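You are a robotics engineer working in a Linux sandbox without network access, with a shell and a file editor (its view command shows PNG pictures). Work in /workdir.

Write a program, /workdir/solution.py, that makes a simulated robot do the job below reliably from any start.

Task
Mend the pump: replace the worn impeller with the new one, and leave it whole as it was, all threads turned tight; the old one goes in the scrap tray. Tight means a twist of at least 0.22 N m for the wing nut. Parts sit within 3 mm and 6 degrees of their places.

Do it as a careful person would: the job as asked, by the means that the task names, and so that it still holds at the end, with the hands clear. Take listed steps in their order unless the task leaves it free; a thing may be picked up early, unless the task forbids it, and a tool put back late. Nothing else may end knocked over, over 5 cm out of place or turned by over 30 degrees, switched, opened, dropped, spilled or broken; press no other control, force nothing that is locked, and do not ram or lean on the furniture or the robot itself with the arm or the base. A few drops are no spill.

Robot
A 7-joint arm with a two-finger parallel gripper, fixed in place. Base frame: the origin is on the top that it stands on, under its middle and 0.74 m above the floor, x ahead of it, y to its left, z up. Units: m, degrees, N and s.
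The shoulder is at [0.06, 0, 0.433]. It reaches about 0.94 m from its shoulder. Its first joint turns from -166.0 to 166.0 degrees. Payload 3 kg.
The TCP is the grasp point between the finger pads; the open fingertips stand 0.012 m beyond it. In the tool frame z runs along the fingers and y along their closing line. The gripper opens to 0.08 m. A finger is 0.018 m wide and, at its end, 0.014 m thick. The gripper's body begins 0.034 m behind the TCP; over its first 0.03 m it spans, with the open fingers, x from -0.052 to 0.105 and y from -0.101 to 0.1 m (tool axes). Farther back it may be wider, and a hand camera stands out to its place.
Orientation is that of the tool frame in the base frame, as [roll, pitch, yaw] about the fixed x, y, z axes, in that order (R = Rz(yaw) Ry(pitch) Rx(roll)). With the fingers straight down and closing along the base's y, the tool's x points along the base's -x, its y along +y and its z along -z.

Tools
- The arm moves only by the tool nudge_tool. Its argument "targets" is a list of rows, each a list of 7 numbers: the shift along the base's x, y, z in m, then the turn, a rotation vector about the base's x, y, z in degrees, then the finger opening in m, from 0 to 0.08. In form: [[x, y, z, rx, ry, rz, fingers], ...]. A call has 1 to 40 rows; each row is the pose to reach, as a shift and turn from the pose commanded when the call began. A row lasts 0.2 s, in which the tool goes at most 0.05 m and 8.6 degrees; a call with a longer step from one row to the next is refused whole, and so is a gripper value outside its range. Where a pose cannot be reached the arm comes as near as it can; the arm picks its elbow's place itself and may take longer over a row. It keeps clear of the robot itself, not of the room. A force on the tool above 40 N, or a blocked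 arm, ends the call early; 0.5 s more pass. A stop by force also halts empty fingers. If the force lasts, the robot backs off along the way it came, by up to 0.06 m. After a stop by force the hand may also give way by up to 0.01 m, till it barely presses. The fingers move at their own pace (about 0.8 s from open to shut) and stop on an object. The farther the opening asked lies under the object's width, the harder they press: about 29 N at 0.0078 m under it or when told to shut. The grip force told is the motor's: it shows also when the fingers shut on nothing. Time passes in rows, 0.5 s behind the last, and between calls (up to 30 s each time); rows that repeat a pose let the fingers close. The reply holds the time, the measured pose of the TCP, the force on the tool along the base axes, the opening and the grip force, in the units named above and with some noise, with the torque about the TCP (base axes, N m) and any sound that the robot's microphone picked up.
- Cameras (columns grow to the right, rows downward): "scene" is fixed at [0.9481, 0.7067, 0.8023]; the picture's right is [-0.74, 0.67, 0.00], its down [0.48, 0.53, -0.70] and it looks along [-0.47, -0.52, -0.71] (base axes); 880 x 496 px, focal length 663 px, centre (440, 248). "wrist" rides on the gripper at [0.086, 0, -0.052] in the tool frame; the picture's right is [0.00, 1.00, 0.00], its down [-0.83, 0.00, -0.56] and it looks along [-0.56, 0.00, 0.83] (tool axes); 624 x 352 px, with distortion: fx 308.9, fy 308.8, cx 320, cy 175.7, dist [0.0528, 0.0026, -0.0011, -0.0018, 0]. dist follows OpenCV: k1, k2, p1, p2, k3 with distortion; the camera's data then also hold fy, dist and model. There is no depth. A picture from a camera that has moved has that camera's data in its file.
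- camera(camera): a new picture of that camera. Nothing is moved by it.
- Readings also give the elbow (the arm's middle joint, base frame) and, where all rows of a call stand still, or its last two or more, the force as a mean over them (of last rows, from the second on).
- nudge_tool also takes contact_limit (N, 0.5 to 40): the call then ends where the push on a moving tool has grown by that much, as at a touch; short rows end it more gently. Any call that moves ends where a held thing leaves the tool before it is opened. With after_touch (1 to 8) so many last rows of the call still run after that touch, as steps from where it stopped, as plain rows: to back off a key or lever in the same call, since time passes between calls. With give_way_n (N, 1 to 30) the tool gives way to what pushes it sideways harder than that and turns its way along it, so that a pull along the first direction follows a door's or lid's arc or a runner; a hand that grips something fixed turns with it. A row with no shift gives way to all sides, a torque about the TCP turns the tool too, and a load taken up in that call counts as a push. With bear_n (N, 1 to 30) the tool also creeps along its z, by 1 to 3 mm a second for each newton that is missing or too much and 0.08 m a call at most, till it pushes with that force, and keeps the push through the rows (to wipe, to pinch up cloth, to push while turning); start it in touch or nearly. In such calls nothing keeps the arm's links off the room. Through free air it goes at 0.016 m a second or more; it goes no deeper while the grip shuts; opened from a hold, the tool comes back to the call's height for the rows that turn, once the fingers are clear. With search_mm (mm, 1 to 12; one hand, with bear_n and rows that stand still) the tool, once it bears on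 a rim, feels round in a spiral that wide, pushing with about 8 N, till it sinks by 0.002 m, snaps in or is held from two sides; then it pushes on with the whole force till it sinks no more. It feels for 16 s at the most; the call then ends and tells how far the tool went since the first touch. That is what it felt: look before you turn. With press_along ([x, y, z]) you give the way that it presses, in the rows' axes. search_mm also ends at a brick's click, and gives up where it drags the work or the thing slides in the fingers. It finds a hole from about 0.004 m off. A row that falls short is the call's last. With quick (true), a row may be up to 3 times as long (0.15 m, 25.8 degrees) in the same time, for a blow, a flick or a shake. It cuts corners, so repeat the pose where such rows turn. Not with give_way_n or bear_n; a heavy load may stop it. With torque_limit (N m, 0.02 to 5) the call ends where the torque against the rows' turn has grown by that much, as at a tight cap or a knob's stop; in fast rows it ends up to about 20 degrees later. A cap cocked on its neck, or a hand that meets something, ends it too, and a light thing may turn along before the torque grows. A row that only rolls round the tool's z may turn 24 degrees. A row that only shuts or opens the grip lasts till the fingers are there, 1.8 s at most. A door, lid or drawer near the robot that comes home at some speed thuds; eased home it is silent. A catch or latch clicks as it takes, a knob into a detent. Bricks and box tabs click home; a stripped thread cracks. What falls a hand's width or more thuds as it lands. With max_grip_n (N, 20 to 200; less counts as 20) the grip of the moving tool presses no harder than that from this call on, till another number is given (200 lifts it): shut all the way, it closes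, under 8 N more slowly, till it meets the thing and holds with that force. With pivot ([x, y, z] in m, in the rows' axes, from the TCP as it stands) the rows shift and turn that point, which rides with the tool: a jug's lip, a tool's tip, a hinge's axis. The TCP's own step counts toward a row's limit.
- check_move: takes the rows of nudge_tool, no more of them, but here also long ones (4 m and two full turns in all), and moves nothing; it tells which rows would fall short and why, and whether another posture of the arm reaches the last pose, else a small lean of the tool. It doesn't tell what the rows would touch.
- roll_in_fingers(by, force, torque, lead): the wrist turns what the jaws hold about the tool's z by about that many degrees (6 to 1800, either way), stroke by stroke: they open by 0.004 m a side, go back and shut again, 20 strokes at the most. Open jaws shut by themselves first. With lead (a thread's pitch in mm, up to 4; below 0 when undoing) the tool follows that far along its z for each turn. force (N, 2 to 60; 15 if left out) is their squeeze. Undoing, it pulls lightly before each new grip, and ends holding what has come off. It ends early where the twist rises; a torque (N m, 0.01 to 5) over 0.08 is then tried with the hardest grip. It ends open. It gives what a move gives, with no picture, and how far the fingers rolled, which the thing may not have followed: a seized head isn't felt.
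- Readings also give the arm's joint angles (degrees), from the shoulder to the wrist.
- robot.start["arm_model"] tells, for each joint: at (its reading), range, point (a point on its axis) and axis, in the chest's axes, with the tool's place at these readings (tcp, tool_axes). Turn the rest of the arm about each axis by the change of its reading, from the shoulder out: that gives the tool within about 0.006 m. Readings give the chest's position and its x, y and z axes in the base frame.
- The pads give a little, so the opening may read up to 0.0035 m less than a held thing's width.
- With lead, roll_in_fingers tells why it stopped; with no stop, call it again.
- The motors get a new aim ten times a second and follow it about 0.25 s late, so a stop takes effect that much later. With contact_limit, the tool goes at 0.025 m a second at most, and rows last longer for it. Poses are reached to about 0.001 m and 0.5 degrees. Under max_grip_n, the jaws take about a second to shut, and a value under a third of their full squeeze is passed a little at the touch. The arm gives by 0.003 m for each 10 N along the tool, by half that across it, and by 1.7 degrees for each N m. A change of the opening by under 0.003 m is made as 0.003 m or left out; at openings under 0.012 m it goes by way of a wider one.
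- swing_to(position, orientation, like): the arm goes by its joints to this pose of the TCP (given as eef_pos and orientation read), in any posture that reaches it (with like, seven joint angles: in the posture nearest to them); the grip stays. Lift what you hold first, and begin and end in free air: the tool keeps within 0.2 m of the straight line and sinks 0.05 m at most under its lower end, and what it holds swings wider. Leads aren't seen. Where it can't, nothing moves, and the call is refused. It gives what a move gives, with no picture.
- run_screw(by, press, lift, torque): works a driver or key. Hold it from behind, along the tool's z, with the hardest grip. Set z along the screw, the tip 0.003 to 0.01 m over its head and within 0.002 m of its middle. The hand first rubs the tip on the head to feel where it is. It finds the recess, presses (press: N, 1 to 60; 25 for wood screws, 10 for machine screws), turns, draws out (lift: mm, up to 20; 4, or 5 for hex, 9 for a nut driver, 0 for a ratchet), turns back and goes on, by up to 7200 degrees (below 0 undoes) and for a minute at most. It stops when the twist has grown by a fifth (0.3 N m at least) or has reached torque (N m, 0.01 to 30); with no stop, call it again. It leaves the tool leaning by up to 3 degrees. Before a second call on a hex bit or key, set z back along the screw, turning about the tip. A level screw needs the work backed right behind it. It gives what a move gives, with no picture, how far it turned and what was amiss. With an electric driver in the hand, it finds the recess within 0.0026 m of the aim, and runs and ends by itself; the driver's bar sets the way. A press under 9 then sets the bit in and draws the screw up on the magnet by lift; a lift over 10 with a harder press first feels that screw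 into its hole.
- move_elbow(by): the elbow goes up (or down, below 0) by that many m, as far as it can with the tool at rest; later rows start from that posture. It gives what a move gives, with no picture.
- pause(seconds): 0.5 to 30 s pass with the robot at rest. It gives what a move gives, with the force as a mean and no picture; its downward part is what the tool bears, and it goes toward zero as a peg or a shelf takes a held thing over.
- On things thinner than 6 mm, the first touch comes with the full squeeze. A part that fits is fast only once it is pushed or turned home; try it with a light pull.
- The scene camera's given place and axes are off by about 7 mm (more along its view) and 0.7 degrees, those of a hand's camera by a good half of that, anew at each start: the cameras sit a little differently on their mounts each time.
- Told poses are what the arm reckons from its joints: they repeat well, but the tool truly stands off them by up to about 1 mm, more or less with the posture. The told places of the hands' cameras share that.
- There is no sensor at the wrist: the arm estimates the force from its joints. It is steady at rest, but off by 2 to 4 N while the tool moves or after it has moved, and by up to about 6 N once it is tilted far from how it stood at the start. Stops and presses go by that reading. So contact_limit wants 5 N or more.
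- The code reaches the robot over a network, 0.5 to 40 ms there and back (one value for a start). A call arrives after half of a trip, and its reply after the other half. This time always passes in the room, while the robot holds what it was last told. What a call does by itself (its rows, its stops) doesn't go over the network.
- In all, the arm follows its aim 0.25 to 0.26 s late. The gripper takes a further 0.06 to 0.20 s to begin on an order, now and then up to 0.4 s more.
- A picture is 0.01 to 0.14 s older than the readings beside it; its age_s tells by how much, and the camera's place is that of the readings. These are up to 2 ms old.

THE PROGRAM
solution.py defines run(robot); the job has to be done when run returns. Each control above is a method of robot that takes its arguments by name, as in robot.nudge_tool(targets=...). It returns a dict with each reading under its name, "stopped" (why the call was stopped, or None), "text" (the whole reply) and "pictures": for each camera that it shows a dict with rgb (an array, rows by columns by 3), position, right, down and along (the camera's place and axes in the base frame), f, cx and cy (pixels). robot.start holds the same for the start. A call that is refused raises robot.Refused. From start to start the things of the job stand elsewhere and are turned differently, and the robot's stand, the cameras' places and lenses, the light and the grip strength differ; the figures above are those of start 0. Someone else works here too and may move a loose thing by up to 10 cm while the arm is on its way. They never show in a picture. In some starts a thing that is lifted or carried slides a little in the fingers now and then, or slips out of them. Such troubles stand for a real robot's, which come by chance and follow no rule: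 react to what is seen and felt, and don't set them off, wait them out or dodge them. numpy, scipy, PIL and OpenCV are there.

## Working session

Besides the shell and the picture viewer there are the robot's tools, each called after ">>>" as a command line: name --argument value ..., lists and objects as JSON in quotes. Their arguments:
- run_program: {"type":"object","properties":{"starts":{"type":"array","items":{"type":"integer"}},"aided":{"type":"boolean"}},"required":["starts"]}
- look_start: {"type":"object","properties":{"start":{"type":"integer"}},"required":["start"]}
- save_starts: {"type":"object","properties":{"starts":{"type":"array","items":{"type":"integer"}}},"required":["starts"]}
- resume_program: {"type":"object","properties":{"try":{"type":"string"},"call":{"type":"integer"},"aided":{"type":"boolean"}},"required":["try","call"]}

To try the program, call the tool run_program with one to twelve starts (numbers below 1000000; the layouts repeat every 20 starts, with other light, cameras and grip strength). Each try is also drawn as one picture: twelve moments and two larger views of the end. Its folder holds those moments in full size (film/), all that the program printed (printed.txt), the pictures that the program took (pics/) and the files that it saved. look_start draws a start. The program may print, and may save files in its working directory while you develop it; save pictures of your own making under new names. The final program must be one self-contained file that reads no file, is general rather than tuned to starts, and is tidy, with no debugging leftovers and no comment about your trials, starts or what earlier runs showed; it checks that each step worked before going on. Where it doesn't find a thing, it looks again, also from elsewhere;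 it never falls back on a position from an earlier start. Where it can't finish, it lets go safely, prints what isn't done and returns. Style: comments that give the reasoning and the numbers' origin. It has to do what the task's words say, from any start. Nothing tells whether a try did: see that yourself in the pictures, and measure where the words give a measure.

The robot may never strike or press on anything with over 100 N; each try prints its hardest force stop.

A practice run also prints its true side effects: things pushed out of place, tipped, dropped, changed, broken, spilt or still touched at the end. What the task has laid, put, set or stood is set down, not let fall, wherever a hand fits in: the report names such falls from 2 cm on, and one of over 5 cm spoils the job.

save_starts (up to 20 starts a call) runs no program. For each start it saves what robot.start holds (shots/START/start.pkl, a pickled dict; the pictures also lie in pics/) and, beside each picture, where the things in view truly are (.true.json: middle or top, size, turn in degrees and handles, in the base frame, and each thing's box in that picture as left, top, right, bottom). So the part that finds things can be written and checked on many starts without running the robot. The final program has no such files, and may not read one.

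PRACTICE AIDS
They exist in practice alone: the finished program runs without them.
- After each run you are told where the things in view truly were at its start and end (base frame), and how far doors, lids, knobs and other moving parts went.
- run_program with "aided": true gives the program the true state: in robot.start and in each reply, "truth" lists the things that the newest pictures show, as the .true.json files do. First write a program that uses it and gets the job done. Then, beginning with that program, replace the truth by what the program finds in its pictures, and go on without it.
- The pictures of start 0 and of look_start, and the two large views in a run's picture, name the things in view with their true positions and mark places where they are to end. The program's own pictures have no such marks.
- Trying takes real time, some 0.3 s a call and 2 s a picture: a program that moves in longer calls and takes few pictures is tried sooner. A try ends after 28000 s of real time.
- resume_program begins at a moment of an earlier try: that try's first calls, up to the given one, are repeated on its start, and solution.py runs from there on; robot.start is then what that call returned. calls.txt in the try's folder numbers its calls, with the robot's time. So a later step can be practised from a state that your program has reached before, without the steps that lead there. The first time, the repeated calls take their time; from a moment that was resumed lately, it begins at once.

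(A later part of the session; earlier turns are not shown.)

```bash
cd /workdir; ls dev runs; wc -l dev/p[1-9]_*.py; cat dev/p1_motion.py
```

```text
dev:
base.py
build.sh
cam.py
dbg.py
ed.py
fake.py
hooks.py
leaf.pkl
lg.py
lib.py
mont.py
old
p1_motion.py
p2_room.py
p3_sight.py
p4_parts.py
p5_bench.py
p6_hands.py
p7_job.py
pm.py
x_survey.py

runs:
002_start1
003_start1
004_start1
005_start1
006_start1
007_start1
008_start1
009_start1
010_start0
010_start11
010_start12
010_start15
010_start18
010_start19
010_start5
010_start6
011_start0
011_start1
011_start10
011_start11
011_start2
011_start3
011_start4
011_start5
011_start6
011_start7
011_start8
011_start9
012_start0
012_start1
012_start15
013_start0
013_start1
014_start0
014_start1
014_start12
014_start15
014_start17
014_start19
014_start2
014_start3
014_start4
014_start5
014_start6
014_start7
015_start20
015_start22
015_start23
015_start25
015_start26
015_start28
015_start29
015_start30
015_start31
015_start32
015_start35
015_start38
  296 dev/p1_motion.py
   61 dev/p2_room.py
  232 dev/p3_sight.py
   56 dev/p4_parts.py
  241 dev/p5_bench.py
  168 dev/p6_hands.py
  342 dev/p7_job.py
 1396 total
from functools import partial

import numpy as np
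import cv2
from scipy.optimize import least_squares
from scipy.spatial.transform import Rotation as Rot

UP = np.array([0.0, 0.0, 1.0])


class Trouble(Exception):
    """A step did not work and cannot be put right."""


class Slipped(Trouble):
    """What the fingers held is gone."""


def wrap(angle, period=360.0):
    return (angle + period / 2) % period - period / 2


def heading(angle):
    return np.array([np.cos(np.radians(angle)), np.sin(np.radians(angle)), 0.0])


def angle_of(v):
    return float(np.degrees(np.arctan2(v[1], v[0])))


def spin(angle):
    return Rot.from_euler("z", angle, degrees=True).as_matrix()


def at_height(p, z):
    return np.array([p[0], p[1], z])


def flat_distance(p, q):
    return float(np.hypot(p[0] - q[0], p[1] - q[1]))


class Pose:
    """A place p and axes R."""

    def __init__(self, p, R=np.eye(3)):
        self.p, self.R = np.array(p, float), np.array(R, float)

    def __call__(self, points):
        return np.asarray(points, float) @ self.R.T + self.p

    def __matmul__(self, other):
        return Pose(self(other.p), self.R @ other.R)

    def inverse(self):
        return Pose(-self.R.T @ self.p, self.R.T)

    def moved(self, shift=(0, 0, 0), turn=(0, 0, 0)):
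        """Shifted, and turned about its own origin by a rotation vector in degrees."""
        return Pose(self.p + shift, Rot.from_rotvec(turn, degrees=True).as_matrix() @ self.R)

    @property
    def yaw(self):
        return angle_of(self.R[:, 0])

    @property
    def tilt(self):
        return float(np.degrees(np.arccos(np.clip(self.R[2, 2], -1, 1))))


# ---------------------------------------------------------------- the arm

SHOULDER = np.array([0.06, 0.0, 0.433])
CAMERA_IN_TOOL = np.array([0.086, 0.0, -0.052])
VIEW_IN_TOOL = np.array([-0.56, 0.0, 0.83])
FINGERTIP = 0.012          # the fingertips stand this far beyond the TCP
STIFFNESS = 3300.0         # N/m along the tool: it gives 0.003 m for each 10 N
TRAVEL_Z = 0.16            # what hangs 0.03 under the TCP still clears the nuts' top at 0.118


def hand(p, yaw, lean=0.0):
    """Tool pose with the fingers down and the hand camera looking along the heading `yaw`.

    The jaws close across that heading. A lean tips the hand about the closing
    line toward the heading, which raises the camera."""
    return Pose(p, spin(yaw) @ Rot.from_euler("y", lean, degrees=True).as_matrix() @ np.diag([-1.0, 1.0, -1.0]))


def view(target, distance, yaw, lean=0.0):
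    """Tool pose from which the hand camera looks at a point from this distance."""
    R = hand(target, yaw, lean).R
    return Pose(target - R @ (CAMERA_IN_TOOL + distance * VIEW_IN_TOOL), R)


def hand_yaw(pose):
    return angle_of(pose.R[:, 1]) - 90.0


def hand_lean(pose):
    return float(np.degrees(np.arctan2(pose.R[2, 0], -pose.R[2, 2])))


def bearing(p):
    return angle_of(np.asarray(p) - SHOULDER)


def wrist_turn(pose):
    """The hand's yaw against the arm's plane. The last joint allows -119 to 209, middle 45."""
    return wrap(hand_yaw(pose) - bearing(pose.p) - 45.0) + 45.0


class Kinematics:
    """The arm's chain, from robot.start["arm_model"]."""

    def __init__(self, start):
        model, chest = start["arm_model"], np.array(start["chest position"])
        self.zero, self.range = np.array(model["at"]), np.array(model["range"])
        self.points = np.array(model["point"]) + chest
        self.axes = np.array(model["axis"]) / np.linalg.norm(model["axis"], axis=1)[:, None]
        self.tool = Pose(np.array(model["tcp"]) + chest, Rot.from_matrix(np.array(model["tool_axes"]).T).as_matrix())

    def forward(self, joints):
        turns = Rot.from_rotvec(self.axes * (joints - self.zero)[:, None], degrees=True).as_matrix()
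        link, points, axes = Pose(np.zeros(3)), [], []
        for point, axis, R in zip(self.points, self.axes, turns):
            points.append(link(point))
            axes.append(link.R @ axis)
            link = link @ Pose(point - R @ point, R)
        return link @ self.tool, np.array(points), np.array(axes)

    def upright(self, pose):
        """Joint angles for a pose with the elbow up and the wrist unflipped, or None."""
        joints = np.array([bearing(pose.p), 30.0, 0.0, 130.0, 0.0, 20.0, -wrist_turn(pose)])
        weight = np.array([1, 1, 0.3, 1, 0.3, 1, 1])   # the two twisting joints move least
        for _ in range(40):
            tool, points, axes = self.forward(joints)
            error = np.r_[pose.p - tool.p, 0.3 * Rot.from_matrix(pose.R @ tool.R.T).as_rotvec()]
            if np.linalg.norm(error) < 3e-4:
                inside = np.all((joints > self.range[:, 0] + 3) & (joints < self.range[:, 1] - 3))
                return joints if inside else None
            J = np.vstack([np.cross(axes, tool.p - points).T, 0.3 * axes.T]) * weight
            step = np.degrees(weight * (J.T @ np.linalg.solve(J @ J.T + 1e-5 * np.eye(6), error)))
            joints = joints + step * min(1.0, 15.0 / np.abs(step).max())
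        return None

    def reaches(self, pose):
        """Under about -5 degrees at the sixth joint the arm takes to a flipped wrist, and can't reach out again."""
        joints = self.upright(pose)
        return joints is not None and joints[5] > -5 and joints[3] > 35


class Arm:
    """Moves of the tool, and its latest readings."""

    def __init__(self, robot):
        self.robot, self.reply = robot, robot.start
        self.kinematics = Kinematics(robot.start)
        self.opening = 0.08
        self.carrying = False
        # Rows count from the commanded pose. The measured one lies some 0.0003 m off it, anew with each move,
        # which is much against the fits' play; so the commanded pose is reckoned along.
        self.aim = self.pose

    @property
    def pose(self):
        return Pose(self.p, Rot.from_euler("xyz", self.reply["orientation"], degrees=True).as_matrix())

    @property
    def p(self):
        return np.array(self.reply["eef_pos"])

    @property
    def yaw(self):
        return hand_yaw(self.pose)

    @property
    def width(self):
        return self.reply["width"]

    @property
    def twist(self):
        return self.reply["torque"][2]

    def send(self, rows, **options):
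        """Run these rows. Returns why they were stopped, or None."""
        rows = np.array(rows, float)
        self.reply = self.robot.nudge_tool(targets=rows.tolist(), **options)
        stopped, shift, turn = self.reply["stopped"], rows[-1, :3], rows[-1, 3:6]
        if stopped and "contact_limit" in options:   # it stays on the rows' line
            share = (self.p - self.aim.p) @ shift / (shift @ shift + 1e-12)
            self.aim = self.aim.moved(share * shift, share * turn)
        else:
            self.aim = self.pose if stopped or "bear_n" in options else self.aim.moved(shift, turn)
        if self.carrying and (self.width < 0.0015 or "left the tool" in (stopped or "")):
            self.carrying = False
            raise Slipped("the part slipped out of the fingers")
        return stopped

    def shift(self, by=(0, 0, 0), turn=0.0, step=0.02, turn_step=8.0, rest=0, **options):
        """Shift, and roll about the vertical, from the commanded pose."""
        by = np.array(by, float)
        n = max(1, int(np.ceil(max(np.linalg.norm(by) / step, abs(turn) / turn_step) - 1e-9)))
        n = min(n, 40 - rest)
        rows = [[*(by * k / n), 0, 0, turn * k / n, self.opening] for k in range(1, n + 1)]
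        return self.send(rows + rows[-1:] * rest, **options)

    def roll(self, turn, pitch=0.0, step=23.0, **options):
        """Roll the upright tool, following a thread's pitch. Only a true roll is allowed such long rows."""
        try:
            return self.shift(UP * pitch * turn / 360, turn, turn_step=step, rest=1, **options)
        except self.robot.Refused:
            return self.shift(UP * pitch * turn / 360, turn, rest=1, **options)

    def jaws(self, opening):
        self.opening, self.carrying = opening, False
        for _ in range(3):   # a finger's first touch on a fixed thing may count as a force stop
            if not self.shift(max_grip_n=200):
                break

    def miss(self, goal):
        """How far the tool is from a pose, in m; a degree counts as a millimetre."""
        here = self.pose
        return max(np.linalg.norm(goal.p - here.p), np.degrees(Rot.from_matrix(goal.R @ here.R.T).magnitude()) / 1000)

    def follow(self, path, rest=1, **options):
        """Go through these poses, which lie a row's step apart at most."""
        for first in range(0, len(path), 38):
            rows = [[*(q.p - self.aim.p), *Rot.from_matrix(q.R @ self.aim.R.T).as_rotvec(degrees=True), self.opening]
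                    for q in path[first:first + 38]]
            if self.send(rows + rows[-1:] * rest, **options):
                return self.reply["stopped"]
            if not options:   # in free air the readings slowly trim the reckoning, and at once if the arm fell short
                here, share = self.pose, 1.0 if self.miss(self.aim) > 0.003 else 0.15
                turn = Rot.from_matrix(here.R @ self.aim.R.T).as_rotvec(degrees=True)
                self.aim = self.aim.moved(share * (here.p - self.aim.p), share * turn)
        return None

    def line(self, goal, step=0.03, **options):
        """Straight to a pose by the shortest turn."""
        shift, turn = goal.p - self.aim.p, Rot.from_matrix(goal.R @ self.aim.R.T).as_rotvec(degrees=True)
        n = max(1, int(np.ceil(max(np.linalg.norm(shift) / step, np.linalg.norm(turn) / 8.0))))
        return self.follow([self.aim.moved(shift * k / n, turn * k / n) for k in range(1, n + 1)], **options)

    def at_height(self, z):
        return Pose(at_height(self.aim.p, z), self.aim.R)

    def rise(self, z):
        if self.p[2] < z - 0.004 and self.line(self.at_height(z), rest=0):
            raise Trouble("the hand was stopped on its way up")

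    def arc(self, goal, z):
        """Rows at the height z round the shoulder to above a pose. The hand turns as its last joint allows."""
        ends = [np.array([bearing(q.p), flat_distance(q.p, SHOULDER), max(z, q.p[2]), wrist_turn(q), hand_lean(q)])
                for q in (self.aim, goal)]
        change = ends[1] - ends[0]
        length = np.linalg.norm([np.radians(change[0]) * max(ends[0][1], ends[1][1]), change[1], change[2]])
        n = max(1, int(np.ceil(max(length / 0.035, np.hypot(change[0] + change[3], change[4]) / 7.5))))
        return [hand(at_height(SHOULDER + r * heading(b), height), b + turn, lean)
                for b, r, height, turn, lean in ends[0] + np.outer(np.arange(1, n + 1) / n, change)]

    def travel(self, goal, z):
        """Up to the height z, across, and straight down to a pose in free air."""
        self.rise(z)
        for _ in range(2):
            path = self.arc(goal, z)
            stopped = self.follow(path, rest=0)
            # Near the base the elbow drifts sideways, and in the end that flips the wrist.
            if abs(self.reply["joint angles"][4]) > 35:
                self.reply = self.robot.move_elbow(by=0.2)
            if stopped or self.miss(path[-1]) < 0.005:
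                break
        if stopped or self.line(goal) or self.miss(goal) > 0.006:
            raise Trouble("the arm did not get to its place")

    def feel_to(self, goal, step=0.003):
        """Slowly to a pose. False where a touch ends the way; as the force reading jitters, it has to come twice."""
        for _ in range(4):
            before = self.p
            if not self.line(goal, step, contact_limit=7):
                return True
            if np.linalg.norm(self.p - before) < 0.0015:
                break
        return False

    def lower(self, z, step=0.002):
        """Straight down till the tool touches, to the height z at most. True if it touched."""
        return not self.feel_to(self.at_height(z), step)

    def press(self, force):
        """From a touch, push down with about this force till the tool sinks no more, and ease off."""
        for _ in range(8):
            z = self.p[2]
            self.shift(UP * (z - force / STIFFNESS - self.aim.p[2]), step=0.002, rest=1)
            if z - self.p[2] < 0.0005:
                break
        self.shift(UP * (self.p[2] - self.aim.p[2]), rest=1)
```

```bash
cd /workdir; cat dev/p2_room.py dev/p3_sight.py
```

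```text
# ---------------------------------------------------------------- room for the hand

def block_points(x, y, z, gap=0.012):
    """Points on the skin of a box."""
    axes = [np.linspace(lo, hi, max(2, int(np.ceil((hi - lo) / gap)) + 1)) for lo, hi in (x, y, z)]
    grid = np.stack(np.meshgrid(*axes, indexing="ij"), -1)
    skin = np.ones(grid.shape[:3], bool)
    skin[1:-1, 1:-1, 1:-1] = False
    return grid[skin]


# The hand in tool axes. Its outer bounds are given; the split into boxes is read off the scene pictures.
HAND_POINTS = np.vstack([
    block_points((-0.022, 0.022), (-0.101, 0.101), (-0.060, -0.034)),         # body
    block_points((-0.032, 0.032), (-0.101, 0.101), (-0.105, -0.060)),
    block_points((-0.052, -0.022), (-0.020, 0.020), (-0.090, -0.034)),        # box on its back
    block_points((0.066, 0.107), (-0.018, 0.018), (-0.080, -0.034)),          # camera
    block_points((0.032, 0.085), (-0.010, 0.010), (-0.115, -0.070)),          # its stalk
    block_points((-0.050, 0.050), (-0.060, 0.060), (-0.200, -0.105), 0.025),  # wrist
    block_points((-0.065, 0.065), (-0.065, 0.065), (-0.340, -0.200), 0.035)])


def finger_points(opening):
    """A finger is 0.018 wide, 0.014 thick at its end and about twice that at its root."""
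    return np.array([[x, side * (opening / 2 + share * thick), z]
                     for z, thick in ((0.012, 0.014), (0.002, 0.014), (-0.010, 0.017), (-0.022, 0.023), (-0.034, 0.028))
                     for side in (-1, 1) for share in (0, 0.5, 1) for x in (-0.009, 0, 0.009)])


def box(pose, x, y, z):
    """Distance function of a box with these bounds in the axes of a pose."""
    bounds, back = np.array([x, y, z]), pose.inverse()

    def distance(points):
        beyond = np.abs(back(points) - bounds.mean(1)) - (bounds[:, 1] - bounds[:, 0]) / 2
        return np.linalg.norm(np.maximum(beyond, 0), axis=-1) + np.minimum(beyond.max(-1), 0)
    return distance


def column(foot, radius, top):
    """Distance function of an upright cylinder."""
    def distance(points):
        beyond = np.stack([np.hypot(points[..., 0] - foot[0], points[..., 1] - foot[1]) - radius,
                           points[..., 2] - top], -1)
        return np.linalg.norm(np.maximum(beyond, 0), axis=-1) + np.minimum(beyond.max(-1), 0)
    return distance


def clearance(points, obstacles):
    return min(float(distance(points).min()) for distance in obstacles)


# The plate that the robot is bolted to, measured in the scene pictures.
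STAND = box(Pose(np.zeros(3)), (-0.21, 0.145), (-0.14, 0.22), (0.0, 0.105))


def room(pose, opening, obstacles):
    """The gap between the hand at this pose and the nearest obstacle."""
    return clearance(pose(np.vstack([HAND_POINTS, finger_points(opening)])), obstacles)


# ---------------------------------------------------------------- seeing

class Picture:
    """A picture with its camera. Colours are kept as log ratios, which shade doesn't change."""

    def __init__(self, data, mount=None, white=None):
        self.rgb = data["rgb"]
        self.told = Pose(data["position"], Rot.from_matrix(np.c_[data["right"], data["down"], data["along"]]).as_matrix())
        self.camera = self.told @ mount if mount else self.told
        self.lens = np.array([[data["f"], 0, data["cx"]], [0, data.get("fy", data["f"]), data["cy"]], [0, 0, 1.0]])
        self.dist = np.array(data.get("dist", np.zeros(5)), float)
        self.size = np.array(self.rgb.shape[1::-1])
        # The offset keeps the grain in deep shadow from looking like colour.
        logs = np.log(cv2.GaussianBlur(self.rgb.astype(np.float32), (0, 0), 0.7) + 4)
        self.logs, ratios = logs, logs[..., ::2] - logs[..., 1:2]
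        self.white = self.grey_of(ratios) if white is None else white
        self.red, self.blue = np.moveaxis(ratios - self.white, -1, 0)
        # Polished metal that mirrors a lamp has no colour left. The sensor's white is 240.
        dim = min(1.3 * np.median(self.rgb[..., 1]), 215)
        self.glare = np.clip((np.exp(logs[..., 1]) - dim) / (235 - dim), 0, 1).astype(np.float32)

    @staticmethod
    def grey_of(ratios):
        """The colour cast: the commonest colour near neutral, which is the bench's."""
        ratios, grey = ratios[::4, ::4].reshape(-1, 2), np.zeros(2, np.float32)
        for reach in (0.35, 0.2, 0.12, 0.08):
            near = np.linalg.norm(ratios - grey, axis=1) < reach
            grey = np.median(ratios[near], axis=0) if near.any() else grey
        return grey

    def project(self, points, camera=None):
        camera = camera or self.camera
        local = (np.asarray(points, float) - camera.p) @ camera.R
        depth = np.maximum(local[..., 2], 0.01)
        x, y = local[..., 0] / depth, local[..., 1] / depth
        k1, k2, p1, p2, k3 = self.dist
        r2 = np.minimum(x * x + y * y, 4.0)
        radial = 1 + r2 * (k1 + r2 * (k2 + r2 * k3))
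        x, y = x * radial + 2 * p1 * x * y + p2 * (r2 + 2 * x * x), y * radial + p1 * (r2 + 2 * y * y) + 2 * p2 * x * y
        return np.stack([x, y], -1) * np.diag(self.lens)[:2] + self.lens[:2, 2]

    def rays(self, pixels):
        flat = cv2.undistortPoints(np.asarray(pixels, float).reshape(-1, 1, 2), self.lens, self.dist)[:, 0]
        return np.c_[flat, np.ones(len(flat))] @ self.camera.R.T

    def on_level(self, pixel, z):
        ray = self.rays(pixel)[0]
        return self.camera.p + ray * (z - self.camera.p[2]) / ray[2]

    def shows(self, pixels, margin=2):
        return np.all((pixels >= margin) & (pixels < self.size - margin), axis=-1)


def sample(image, pixels):
    pixels = pixels.astype(np.float32)
    return cv2.remap(image, pixels[..., 0], pixels[..., 1], cv2.INTER_LINEAR, borderMode=cv2.BORDER_REPLICATE)


def drum(radius, bottom, top, x=0.0, sides=24):
    ring = np.array([radius * heading(360.0 * k / sides) + [x, 0, 0] for k in range(sides)])
    return np.vstack([ring + UP * bottom, ring + UP * top])


def plate(corners, thickness):
    """An upright plate with these (x, z) corners."""
    return np.array([[x, side * thickness / 2, z] for x, z in corners for side in (-1, 1)])


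def star(count, *pieces):
    return [piece @ spin(360.0 * k / count).T for k in range(count) for piece in pieces]


class Shape:
    """A thing's outside as convex pieces about the middle of its foot, and its colour.

    `hue` weighs the red and blue log ratios so that grey gives 0 and the thing about 1 or more."""

    def __init__(self, pieces, period, hue, shiny=False):
        self.pieces, self.period, self.hue, self.shiny = pieces, period, hue, shiny
        self.corners = np.vstack(pieces)
        self.radius, self.height = np.hypot(*self.corners[:, :2].T).max(), self.corners[:, 2].max()

    def likeness(self, picture):
        return np.clip(self.hue[0] * picture.red + self.hue[1] * picture.blue + self.shiny * picture.glare, 0, 1.2)

    def hulls(self, picture, pose):
        """Each piece's outline in the picture, as corners of the shape and as pixels."""
        for piece in self.pieces:
            pixels = picture.project(pose(piece))
            order = cv2.convexHull(pixels.astype(np.float32), returnPoints=False)[:, 0]
            yield piece[order], pixels[order]

    def outline(self, picture, pose):
        """Points of the shape along its outline, 2 pixels apart, and the outward directions there."""
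        points, pixels, normals, owner, walls = [], [], [], [], []
        for k, (corners, hull) in enumerate(self.hulls(picture, pose)):
            sides = np.roll(hull, -1, 0) - hull
            length = np.linalg.norm(sides, axis=1) + 1e-9
            outward = np.c_[sides[:, 1], -sides[:, 0]] / length[:, None]
            way = np.r_[0, np.cumsum(length)]
            stops = np.arange(0, way[-1], max(2.0, way[-1] / 300))
            side = np.searchsorted(way, stops, "right") - 1
            share = ((stops - way[side]) / length[side])[:, None]
            points.append(corners[side] + share * (np.roll(corners, -1, 0) - corners)[side])
            pixels.append(hull[side] + share * sides[side])
            normals.append(outward[side])
            owner.append(np.full(len(side), k))
            walls.append((outward, np.sum(outward * hull, 1)))
        points, pixels, normals, owner = map(np.concatenate, (points, pixels, normals, owner))
        free = picture.shows(pixels, 4)
        for k, (outward, offset) in enumerate(walls):
            free &= (owner == k) | (((pixels + 2 * normals) @ outward.T - offset).max(1) > 1.0)
        return points[free], normals[free]

    def edges(self, picture, pose, reach):
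        """Outline points, their directions, the pixels where the colour ends, and the share that has such an end."""
        points, normals = self.outline(picture, pose)
        if len(points) < 8:
            return points[:0], normals[:0], normals[:0], 0.0
        pixels = picture.project(pose(points))
        along = np.arange(-reach - 2, reach + 2.1, 0.25)
        profile = sample(self.likeness(picture), pixels[:, None] + along[:, None] * normals[:, None])
        total = np.cumsum(profile, axis=1) - profile / 2
        inside, outside = (total[:, 8:-8] - total[:, :-16]) / 8, (total[:, 16:] - total[:, 8:-8]) / 8
        at, rows = np.argmax(inside - outside, axis=1), np.arange(len(points))
        good = ((inside - outside)[rows, at] > 0.2) & (at > 0) & (at < inside.shape[1] - 1)
        found = pixels + along[at + 8, None] * normals
        return points[good], normals[good], found[good], good.mean()

    def slide(self, picture, likeness, pose, reach):
        """Slide the shape's silhouette over the picture by up to `reach` m. Returns the best match and its pose."""
        hulls = [hull for _, hull in self.hulls(picture, pose)]
        middle = pose(UP * self.height / 2)
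        scale = picture.lens[0, 0] / np.linalg.norm(middle - picture.camera.p)
        rim, window = int(3 + 0.2 * self.radius * scale), int(2 + reach * scale)
        low = np.floor(np.vstack(hulls).min(0)).astype(int) - rim
        size = np.ceil(np.vstack(hulls).max(0)).astype(int) + rim - low
        if size.max() > picture.size[0]:
            return 0.0, pose
        silhouette = np.zeros(size[::-1], np.uint8)
        for hull in hulls:
            cv2.fillConvexPoly(silhouette, np.round((hull - low) * 16).astype(np.int32), 255, cv2.LINE_AA, 4)
        silhouette = cv2.GaussianBlur(silhouette.astype(np.float32) / 255, (0, 0), 1.0)
        silhouette -= silhouette.mean()
        patch = cv2.warpAffine(likeness, np.c_[np.eye(2), window - low], tuple(size + 2 * window))
        # Correlation, with a floor under the spread so that faint stains don't count.
        mean, square = (cv2.blur(image, tuple(size), anchor=(0, 0))[:2 * window + 1, :2 * window + 1]
                        for image in (patch, patch * patch))
        spread = np.sqrt(np.maximum(square - mean * mean, 0) + 0.05 * silhouette.var())
        match = cv2.matchTemplate(patch, silhouette, cv2.TM_CCORR) / (silhouette.size * silhouette.std() * spread)
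        _, score, _, at = cv2.minMaxLoc(match)
        moved = picture.on_level(picture.project(middle) + np.array(at) - window, middle[2])
        return score, pose.moved(moved - middle)

    def search(self, picture, near, reach, z=0.0):
        """Where the shape may stand at the height z within `reach` of a place: (match, pose), best first."""
        likeness, cell = self.likeness(picture), max(self.radius, 0.03)
        steps = np.arange(-np.ceil(reach / cell - 0.5), np.ceil(reach / cell - 0.5) + 1) * cell
        places = np.array([[near[0] + x, near[1] + y, z] for x in steps for y in steps if np.hypot(x, y) < reach + cell])
        spots = np.array([[x, y, self.height / 2] for x in np.linspace(-cell, cell, 15) for y in np.linspace(-cell, cell, 15)])
        pixels = picture.project(places[:, None] + spots * [0.6, 0.6, 1])
        coloured = ((sample(likeness, pixels) > 0.5) & picture.shows(pixels)).sum(1) >= 4
        yaws = np.arange(0, self.period, np.clip(0.25 / self.radius, 6, 15)) if self.period else [0.0]
        found = []
        for place in places[coloured]:
            score, pose = max((self.slide(picture, likeness, Pose(place, spin(yaw)), 0.7 * cell) for yaw in yaws),
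                              key=lambda hit: hit[0])
            if score > 0.4 and flat_distance(pose.p, near) < reach:
                found.append((score, pose))
        best = []
        for score, pose in sorted(found, key=lambda hit: -hit[0]):
            if all(flat_distance(pose.p, other.p) > self.radius for _, other in best):
                best.append((score, pose))
        return best

    def fit(self, pictures, pose, play=(0.02, 0.02, 0, 0, 0, 30)):
        """Lay the outline on the colour's edges. `play` tells how far each of the three shifts (m) and
        turns (degrees) may be off. Returns the pose and the share of the outline that is borne out."""
        play = np.array(play, float) * [1, 1, 1, 1, 1, self.period > 0]
        start, x, free = pose, np.zeros(np.count_nonzero(play)), np.diag(play)[:, play > 0]

        def posed(x):
            return start.moved(*np.split(free @ x, 2))

        for reach in (6, 4, 2, 2):
            seen = [(picture, self.edges(picture, posed(x), reach)) for picture in pictures]
            x = least_squares(lambda x: np.concatenate([misses(q, posed(x), e) for q, e in seen] + [x]),
                              x, loss="cauchy", f_scale=reach / 4, max_nfev=8).x
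        return posed(x), float(np.mean([edges[3] for _, edges in seen]))

    def turned(self, pictures, pose):
        """The pose turned about its axis so that the outline crosses the most contrast, of whatever colour."""
        def contrast(picture, pose):
            points, normals = self.outline(picture, pose)
            pixels = picture.project(pose(points))[:, None] + np.arange(-2, 2.1)[:, None] * normals[:, None]
            profile = sample(picture.logs, pixels) if len(points) else np.zeros((1, 5, 3))
            return np.minimum(np.linalg.norm(profile[:, 2:] - profile[:, :-2], axis=-1).max(1), 0.5).mean()

        poses = [pose.moved(turn=UP * turn) for turn in np.arange(-self.period / 2, self.period / 2, 2.0)]
        return max(poses, key=lambda pose: sum(contrast(picture, pose) for picture in pictures))


def misses(picture, pose, edges, camera=None):
    """How many pixels the outline lies off the edges that were found for it."""
    points, normals, found, _ = edges
    return np.sum((picture.project(pose(points), camera) - found) * normals, axis=1)


def calibrate(pictures, shape, pose):
    """Where the hand camera truly sits, and where the shape stands, from views of it from several sides.

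    The camera's told place is off by some millimetres, most of all along its view, and half a degree."""
    play = np.array([0.003, 0.003, 0.006, 0.4, 0.4, 0.4, 0.01, 0.01, 3.0])

    def unpack(x):
        x = x * play
        return Pose(np.zeros(3)).moved(x[:3], x[3:6]), pose.moved([x[6], x[7], 0], [0, 0, x[8]])

    def errors(x):
        mount, placed = unpack(x)
        return np.concatenate([misses(q, placed, edges, q.told @ mount) for q, edges in seen] + [x])

    x = np.zeros(9)
    for reach in (14, 8, 4, 2, 2):
        mount, placed = unpack(x)
        for picture in pictures:
            picture.camera = picture.told @ mount
        seen = [(picture, shape.edges(picture, placed, reach)) for picture in pictures]
        x = least_squares(errors, x, loss="cauchy", f_scale=reach / 4, max_nfev=10).x
    return (*unpack(x), min(edges[3] for _, edges in seen))
```

```bash
cd /workdir; cat dev/p4_parts.py dev/p5_bench.py
```

```text
# ---------------------------------------------------------------- the parts

STUD_CIRCLE = 0.056
YOKE = Shape(star(3, plate([(0, 0), (0, 0.007), (STUD_CIRCLE, 0), (STUD_CIRCLE, 0.007)], 0.0158),
                          drum(0.0103, 0, 0.007, STUD_CIRCLE)) + [drum(0.0117, 0, 0.0235)], 120, (1.8, 1.8))
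CUP = Shape([np.vstack([drum(0.029, 0, 0.030, sides=48), drum(0.027, 0, 0.032, sides=48)])], 0, (0.7, -1.2))
IMPELLER = Shape(star(6, plate([(0, 0), (0, 0.02), (0.021, 0), (0.021, 0.02)], 0.003),
                                      drum(0.0023, 0, 0.02, 0.0207, 8)) + [drum(0.0126, 0, 0.02)], 60, (-1.0, 1.2))
NUT = Shape(star(2, plate([(0.006, 0), (0.0137, 0.005), (0.017, 0.0123), (0.0154, 0.018), (0.0105, 0.0175),
                                       (0.006, 0.0085)], 0.0028)) + [drum(0.0076, 0, 0.0086)], 180, (0.0, -1.5), shiny=True)
TRAY = Shape([np.vstack([drum(0.012, 0, 0.03, sides=12) + [x, y, 0] for x in (-0.063, 0.063) for y in (-0.043, 0.043)])],
             180, (-0.8, -1.3))
BOARD = Shape([np.array([[x, y, z] for x in (-0.1, 0.1) for y in (-0.07, 0.07) for z in (0, 0.015)])], 180, (1.5, -1.5))
STUD_ANGLES = (30.0, 150.0, 270.0)
# Heights over the bench at which the parts' feet stand on the pump.
CUP_SEAT, IMPELLER_SEAT, YOKE_SEAT, NUT_SEAT = 0.060, 0.066, 0.093, 0.100
TRAY_FLOOR = 0.004


class Part:
    """A thing of the job, how the jaws take it, and where it is.

    They hold it `width` apart, come round it `opening` apart with the TCP `grip_z` over its foot,
    and hold it true when the hand's yaw against its own is one of `yaws`. It goes home under `push` (N)."""

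    def __init__(self, name, shape, width=None, opening=None, grip_z=None, yaws=(), push=8):
        self.name, self.shape, self.push = name, shape, push
        self.width, self.opening, self.grip_z, self.yaws = width, opening, grip_z, yaws
        self.pose = None      # of its foot, where it stood last
        self.seat = None      # the same on the pump
        self.in_hand = None   # the same in tool axes, while it is held

    def grip(self, yaw, lean=0.0):
        return hand(self.pose.p + UP * self.grip_z, yaw, lean)

    def solids(self):
        p, shape = self.pose.p, self.shape
        if shape is TRAY:
            return [box(self.pose @ Pose(np.zeros(3), spin(angle)), (half - 0.004, half), (-across, across), (0, 0.03))
                    for angle, half, across in ((0, 0.075, 0.055), (90, 0.055, 0.075), (180, 0.075, 0.055), (270, 0.055, 0.075))]
        if shape is YOKE:
            return [box(self.pose @ Pose(np.zeros(3), spin(angle)), (0, shape.radius), (-0.01, 0.01), (0, 0.008))
                    for angle in (0, 120, 240)] + [column(p, 0.012, p[2] + shape.height)]
        return [column(p, shape.radius, p[2] + shape.height)]


def wing_nut(name):
    """Held by two flats of its eight-sided hub, with the fingertips 0.002 over its foot."""
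    return Part(name, NUT, 0.0141, 0.042, 0.014, (-22.5, 22.5, 157.5, 202.5))


def impeller(name, opening):
    """Held by the tips of two opposite vanes. It may be a push fit on the shaft."""
    return Part(name, IMPELLER, 0.0449, opening, 0.017, range(30, 360, 60), push=25)


# ---------------------------------------------------------------- the bench

BENCH_EDGE = 0.165   # the board is screwed down with its middle this far from the bench's front edge


def stereo_points(first, second):
    """Points in space from two pictures that were taken a few centimetres apart."""
    greys = []
    for picture in (first, second):   # local contrast only, as the hand's shadow moves with it
        grey = np.log(cv2.cvtColor(picture.rgb, cv2.COLOR_RGB2GRAY).astype(np.float32) + 10)
        greys.append(np.clip(128 + 200 * (grey - cv2.GaussianBlur(grey, (0, 0), 12)), 0, 255).astype(np.uint8))
    here = cv2.goodFeaturesToTrack(greys[0], 800, 0.02, 5)
    if here is None:
        return np.zeros((0, 3))
    guess = second.project([first.on_level(pixel, 0.07) for pixel in here]).astype(np.float32).reshape(here.shape)
    there, tracked, _ = cv2.calcOpticalFlowPyrLK(greys[0], greys[1], here, guess, winSize=(13, 13), maxLevel=2,
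                                                 flags=cv2.OPTFLOW_USE_INITIAL_FLOW)
    a, b, base = first.rays(here), second.rays(there), second.camera.p - first.camera.p
    across = np.cross(a, b)
    depth = np.sum(np.cross(base, b) * across, 1) / (np.sum(across * across, 1) + 1e-12)
    points = first.camera.p + depth[:, None] * a
    met = np.linalg.norm(second.project(points) - there[:, 0], axis=1) < 0.7
    return points[met & (depth > 0.08) & (tracked[:, 0] > 0)]


def leaning_face(points):
    """The placard among points in space: a pose on its foot line with z up its face and y out of it,
    and the stretch of x that was seen. None if no leaning plane holds enough of them."""
    if len(points) < 25:
        return None
    trios = points[np.random.default_rng(0).integers(len(points), size=(600, 3))]
    normals = np.cross(trios[:, 1] - trios[:, 0], trios[:, 2] - trios[:, 0])
    normals /= np.linalg.norm(normals, axis=1)[:, None] + 1e-12
    near = np.abs(normals @ points.T - np.sum(normals * trios[:, 0], 1)[:, None]) < 0.006
    face = points[near[np.argmax(near.sum(1) * (np.abs(np.abs(normals[:, 2]) - 0.45) < 0.3))]]
    for _ in range(3):
        if len(face) < 20:
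            return None
        middle = face.mean(0)
        out = np.linalg.svd(face - middle, full_matrices=False)[2][2]
        face = points[np.abs((points - middle) @ out) < 0.007]
    out *= np.sign(out[2])
    along = np.cross(out, UP) / np.hypot(out[0], out[1])
    up = np.cross(along, out)
    pose = Pose(middle - up * middle[2] / up[2], np.c_[along, out, up])
    return pose, np.percentile(pose.inverse()(face)[:, 0], [1, 99])


class Bench:
    """What stands where, kept up to date by looking, and the hand's ways between those things."""

    def __init__(self, arm):
        self.arm = arm
        self.mount = self.white = None
        self.pump = None        # pose under the shaft, x along the hose barbs, with a stud at -y
        self.clamped = True     # whether the yoke and the nuts have to be reckoned with
        self.furniture = [STAND]
        self.lying = []         # the loose things that lie on the bench
        self.tray = Part("scrap tray", TRAY)

    def picture(self):
        return Picture(self.arm.robot.camera(camera="wrist")["pictures"]["wrist"], self.mount, self.white)

    def scene(self):
        return Picture(self.arm.robot.camera(camera="scene")["pictures"]["scene"])

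    # -- room

    def obstacles(self, without=None):
        return self.fixtures() + [solid for part in self.lying if part is not without for solid in part.solids()]

    def fixtures(self):
        things = [*self.furniture,
                  box(self.pump, (-0.1, 0.1), (-0.07, 0.07), (0, 0.016)),        # board
                  box(self.pump, (-0.052, 0.052), (-0.052, 0.052), (0, 0.026)),  # foot
                  box(self.pump, (-0.087, 0.087), (-0.011, 0.011), (0, 0.046)),  # hose barbs
                  column(self.pump.p, 0.03, 0.118 if self.clamped else 0.093)]
        for angle in STUD_ANGLES:
            spoke = self.pump @ Pose(np.zeros(3), spin(angle))
            stud = spoke([STUD_CIRCLE, 0, 0])
            things += [box(spoke, (-0.04, -0.01), (-0.055, 0.055), (0, 0.061)),   # a side of the flange
                       column(stud, 0.013, 0.061), column(stud, 0.008, 0.094), column(stud, 0.004, 0.112)]
            if self.clamped:
                things += [box(spoke, (0, STUD_CIRCLE), (-0.008, 0.008), (0, 0.101)), column(stud, 0.018, 0.119)]
        return things

    def go(self, goal, low=TRAVEL_Z):
        """To a pose in free air, across at the lowest height from `low` on that leaves the hand room."""
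        obstacles = self.obstacles()
        for z in (low, TRAVEL_Z, 0.21, 0.26, 0.31):
            if z >= low and min(room(q, self.arm.opening, obstacles) for q in self.arm.arc(goal, z)[::-2]) > 0.012:
                break
        self.arm.travel(goal, z)

    def look_from_above(self, place, turn=0.0):
        """A picture from over the placard's top, as nearly straight down as the arm reaches; else None."""
        for lean in (34, 20, 0, -10):
            pose = view(at_height(place, 0), 0.42 / np.cos(np.radians(34 - lean)), bearing(place) + turn, lean)
            if self.arm.kinematics.reaches(pose):
                self.arm.travel(pose, 0.33)
                return self.picture()
        return None

    # -- the first look round

    def pump_in(self, picture, near, reach):
        """The red yoke on its wooden board. Either alone has look-alikes in the room and on the placard."""
        wood, best = BOARD.likeness(picture), (1.15, None)
        for score, yoke in YOKE.search(picture, near, reach, YOKE_SEAT)[:4]:
            for angle in STUD_ANGLES:
                pose = Pose(at_height(yoke.p, 0), spin(yoke.yaw - angle))
                total = score + BOARD.slide(picture, wood, pose, 0.01)[0]
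                if total > best[0]:
                    best = (total, pose)
        return best[1]

    def find_pump(self, scene):
        pump = self.pump_in(scene, SHOULDER, 0.75)
        start = bearing(self.arm.p)
        ring = [SHOULDER + 0.38 * heading(b) for b in sorted(range(-100, 101, 40), key=lambda b: abs(b - start))]
        for place in ([pump.p] if pump else []) + ring:
            picture = self.look_from_above(place)
            pump = picture and self.pump_in(picture, place, 0.3)
            if pump:
                self.white = picture.white
                return pump
        raise Trouble("the pump is not to be seen")

    def survey(self):
        """Find the pump and the placard, and calibrate the hand camera on the yoke. Returns the close views."""
        self.pump = self.find_pump(Picture(self.arm.robot.start["pictures"]["scene"]))
        out = bearing(self.pump.p)
        # Two stereo pairs from above. The way between them also shows how the camera is rolled.
        above = []
        for side in (-0.08, -0.05, 0.05, 0.08):
            self.arm.travel(view(self.pump.p + side * heading(out + 90), 0.42, out, 34), 0.3)
            above.append(self.picture())
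        yoke, _ = YOKE.fit(above, self.pump @ Pose(UP * YOKE_SEAT, spin(STUD_ANGLES[0])))
        # Views from several sides tell the camera's offset from the yoke's.
        close = []
        for turn, lean, further in ((-60, 0, 0.0), (0, 30, 0.0), (60, 0, 0.0), (100, 0, 0.08), (150, 0, 0.0)):
            self.arm.travel(view(yoke.p + further * heading(out), 0.17, out + turn, lean), 0.17)
            close.append(self.picture())
        self.mount, yoke, share = calibrate(above + close, YOKE, yoke)
        if share < 0.4:
            raise Trouble("the views of the yoke don't agree")
        self.pump = Pose(at_height(yoke.p, 0), spin(yoke.yaw - STUD_ANGLES[0]))

        points = np.vstack([stereo_points(*above[:2]), stereo_points(*above[2:])])
        apart = np.linalg.norm(points[:, :2] - self.pump.p[:2], axis=1) > 0.12
        face = leaning_face(points[apart & (points[:, 2] > 0.012) & (points[:, 2] < 0.25)])
        if face:
            # It is an A3 sheet, 0.42 by 0.297, with a blank margin. Where the pictures end it may go on.
            pose, (low, high) = face
            ends = [end if any(q.shows(q.project(pose([end, 0, 0.08])), 12) for q in above) else furthest
                    for end, furthest in ((low - 0.05, min(low, high - 0.42)), (high + 0.05, max(high, low + 0.42)))]
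            self.furniture.append(box(pose, ends, (-0.25, 0.003), (-0.2, 0.3)))
        return above, close

    # -- keeping track of loose things

    def on_bench(self, p):
        """Whether a place is on the bench's free top, not on the board or among the furniture."""
        x, y, _ = self.pump.inverse()(p)
        return (abs(x) > 0.1 or abs(y) > 0.07) and y < BENCH_EDGE and clearance(p + UP * 0.005, self.furniture) > 0

    def hidden(self, p, picture):
        """Whether the pump stands between the camera and a place: what shows there is then a piece of it."""
        way = (picture.camera.p - p) / (picture.camera.p[2] - p[2])
        return clearance(p + np.outer(np.arange(0.02, 0.125, 0.004), way), self.fixtures()) < 0

    def sighted(self, part, picture, near, reach):
        """Whether the picture shows the part within `reach` of a place. If so, its pose is brought up to date."""
        shape = part.shape
        others = [other.pose.p for other in self.lying if other is not part and other.shape is shape]

        def candidates():
            if part.pose is not None:
                yield shape.slide(picture, shape.likeness(picture), part.pose, 0.004)
            yield from shape.search(picture, near, reach)

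        for score, pose in candidates():
            if (score > 0.6 and self.on_bench(pose.p) and not self.hidden(pose.p, picture)
                    and all(flat_distance(pose.p, p) > 0.012 for p in others)):
                pose, share = shape.fit([picture], pose)
                if share > 0.5:
                    if part.pose is not None and shape.period:   # of the turns that look alike, the least
                        turn = pose.yaw - part.pose.yaw
                        pose = pose.moved(turn=UP * (wrap(turn, shape.period) - turn))
                    part.pose = pose
                    return True
        return False

    def recheck(self, picture):
        """Someone else works here too: follow the things in this picture that have been moved."""
        for part in self.lying:
            if picture.shows(picture.project(part.pose(part.shape.corners))).all():
                self.sighted(part, picture, part.pose.p, 0.12)

    def locate(self, part, near, pictures=()):
        """Find a part anywhere on the bench: in these pictures, else by looking from ever more places."""
        if not any(self.sighted(part, picture, near, 0.45) for picture in pictures):
            round_pump = [self.pump([x, y, 0]) for x, y in ((0.2, 0), (-0.18, 0), (0, -0.15), (0, 0.12), (0.35, 0),
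                                                            (-0.2, 0.12), (-0.2, -0.15), (0.2, -0.2))]
            for place, turn in [(near, 0), (near, 90)] + [(p, turn) for turn in (0, 90) for p in round_pump]:
                picture = self.look_from_above(place, turn)
                if picture and self.sighted(part, picture, place, 0.3):
                    break
            else:
                if not self.sighted(part, self.scene(), near, 0.45):
                    raise Trouble(f"the {part.name} is not to be seen")
        if part not in self.lying:
            self.lying.append(part)

    def free_spots(self, part, waiting=()):
        """Open places on the bench within the upright hand's reach, best first. Larger parts that wait choose before."""
        grid = np.array([[x, y, 0] for x in np.arange(-0.2, 0.4, 0.005) for y in np.arange(-0.25, BENCH_EDGE, 0.005)])
        reach = np.linalg.norm((self.pump(grid) - SHOULDER)[:, :2], axis=1)
        grid, reach = (values[(reach > 0.4) & (reach < 0.73)] for values in (grid, reach))
        spots = self.pump(grid)
        things = self.fixtures() + [box(self.tray.pose, (-0.075, 0.075), (-0.055, 0.055), (0, 0.03))] + [
            column(other.pose.p, other.shape.radius, 0.03) for other in self.lying if other not in (part, self.tray)]
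        free = np.min([distance(spots + UP * 0.003) for distance in things]
                      + [BENCH_EDGE - 0.01 - grid[:, 1], grid[:, 1] + 0.2], axis=0)
        # The hand's body, 0.06 up, wants 0.11 all round in order to turn; and a part should stay in reach if moved.
        overhead = np.min([distance(spots + UP * 0.06) for distance in self.fixtures()], axis=0)
        comfort = 0.5 * np.minimum(overhead, 0.075) + 0.1 * np.minimum(overhead, 0.11) - 0.03 * np.maximum(reach - 0.63, 0)
        for chooser in sorted([part, *waiting], key=lambda q: -q.shape.radius):
            gap = free - chooser.shape.radius
            for_fingers = max(chooser.opening / 2 + 0.018 - chooser.shape.radius, 0.008)
            worth = np.where(gap > 0.004, np.minimum(gap, for_fingers) + 0.02 * np.minimum(gap, 0.04) + comfort, -np.inf)
            if chooser is part:
                break
            free = np.minimum(free, np.linalg.norm(spots - spots[np.argmax(worth)], axis=1) - chooser.shape.radius)
        best = []
        while len(best) < 12 and np.isfinite(worth).any():
            best.append(spots[np.argmax(worth)])
            worth[np.linalg.norm(spots - best[-1], axis=1) < 0.025] = -np.inf
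        return best
```

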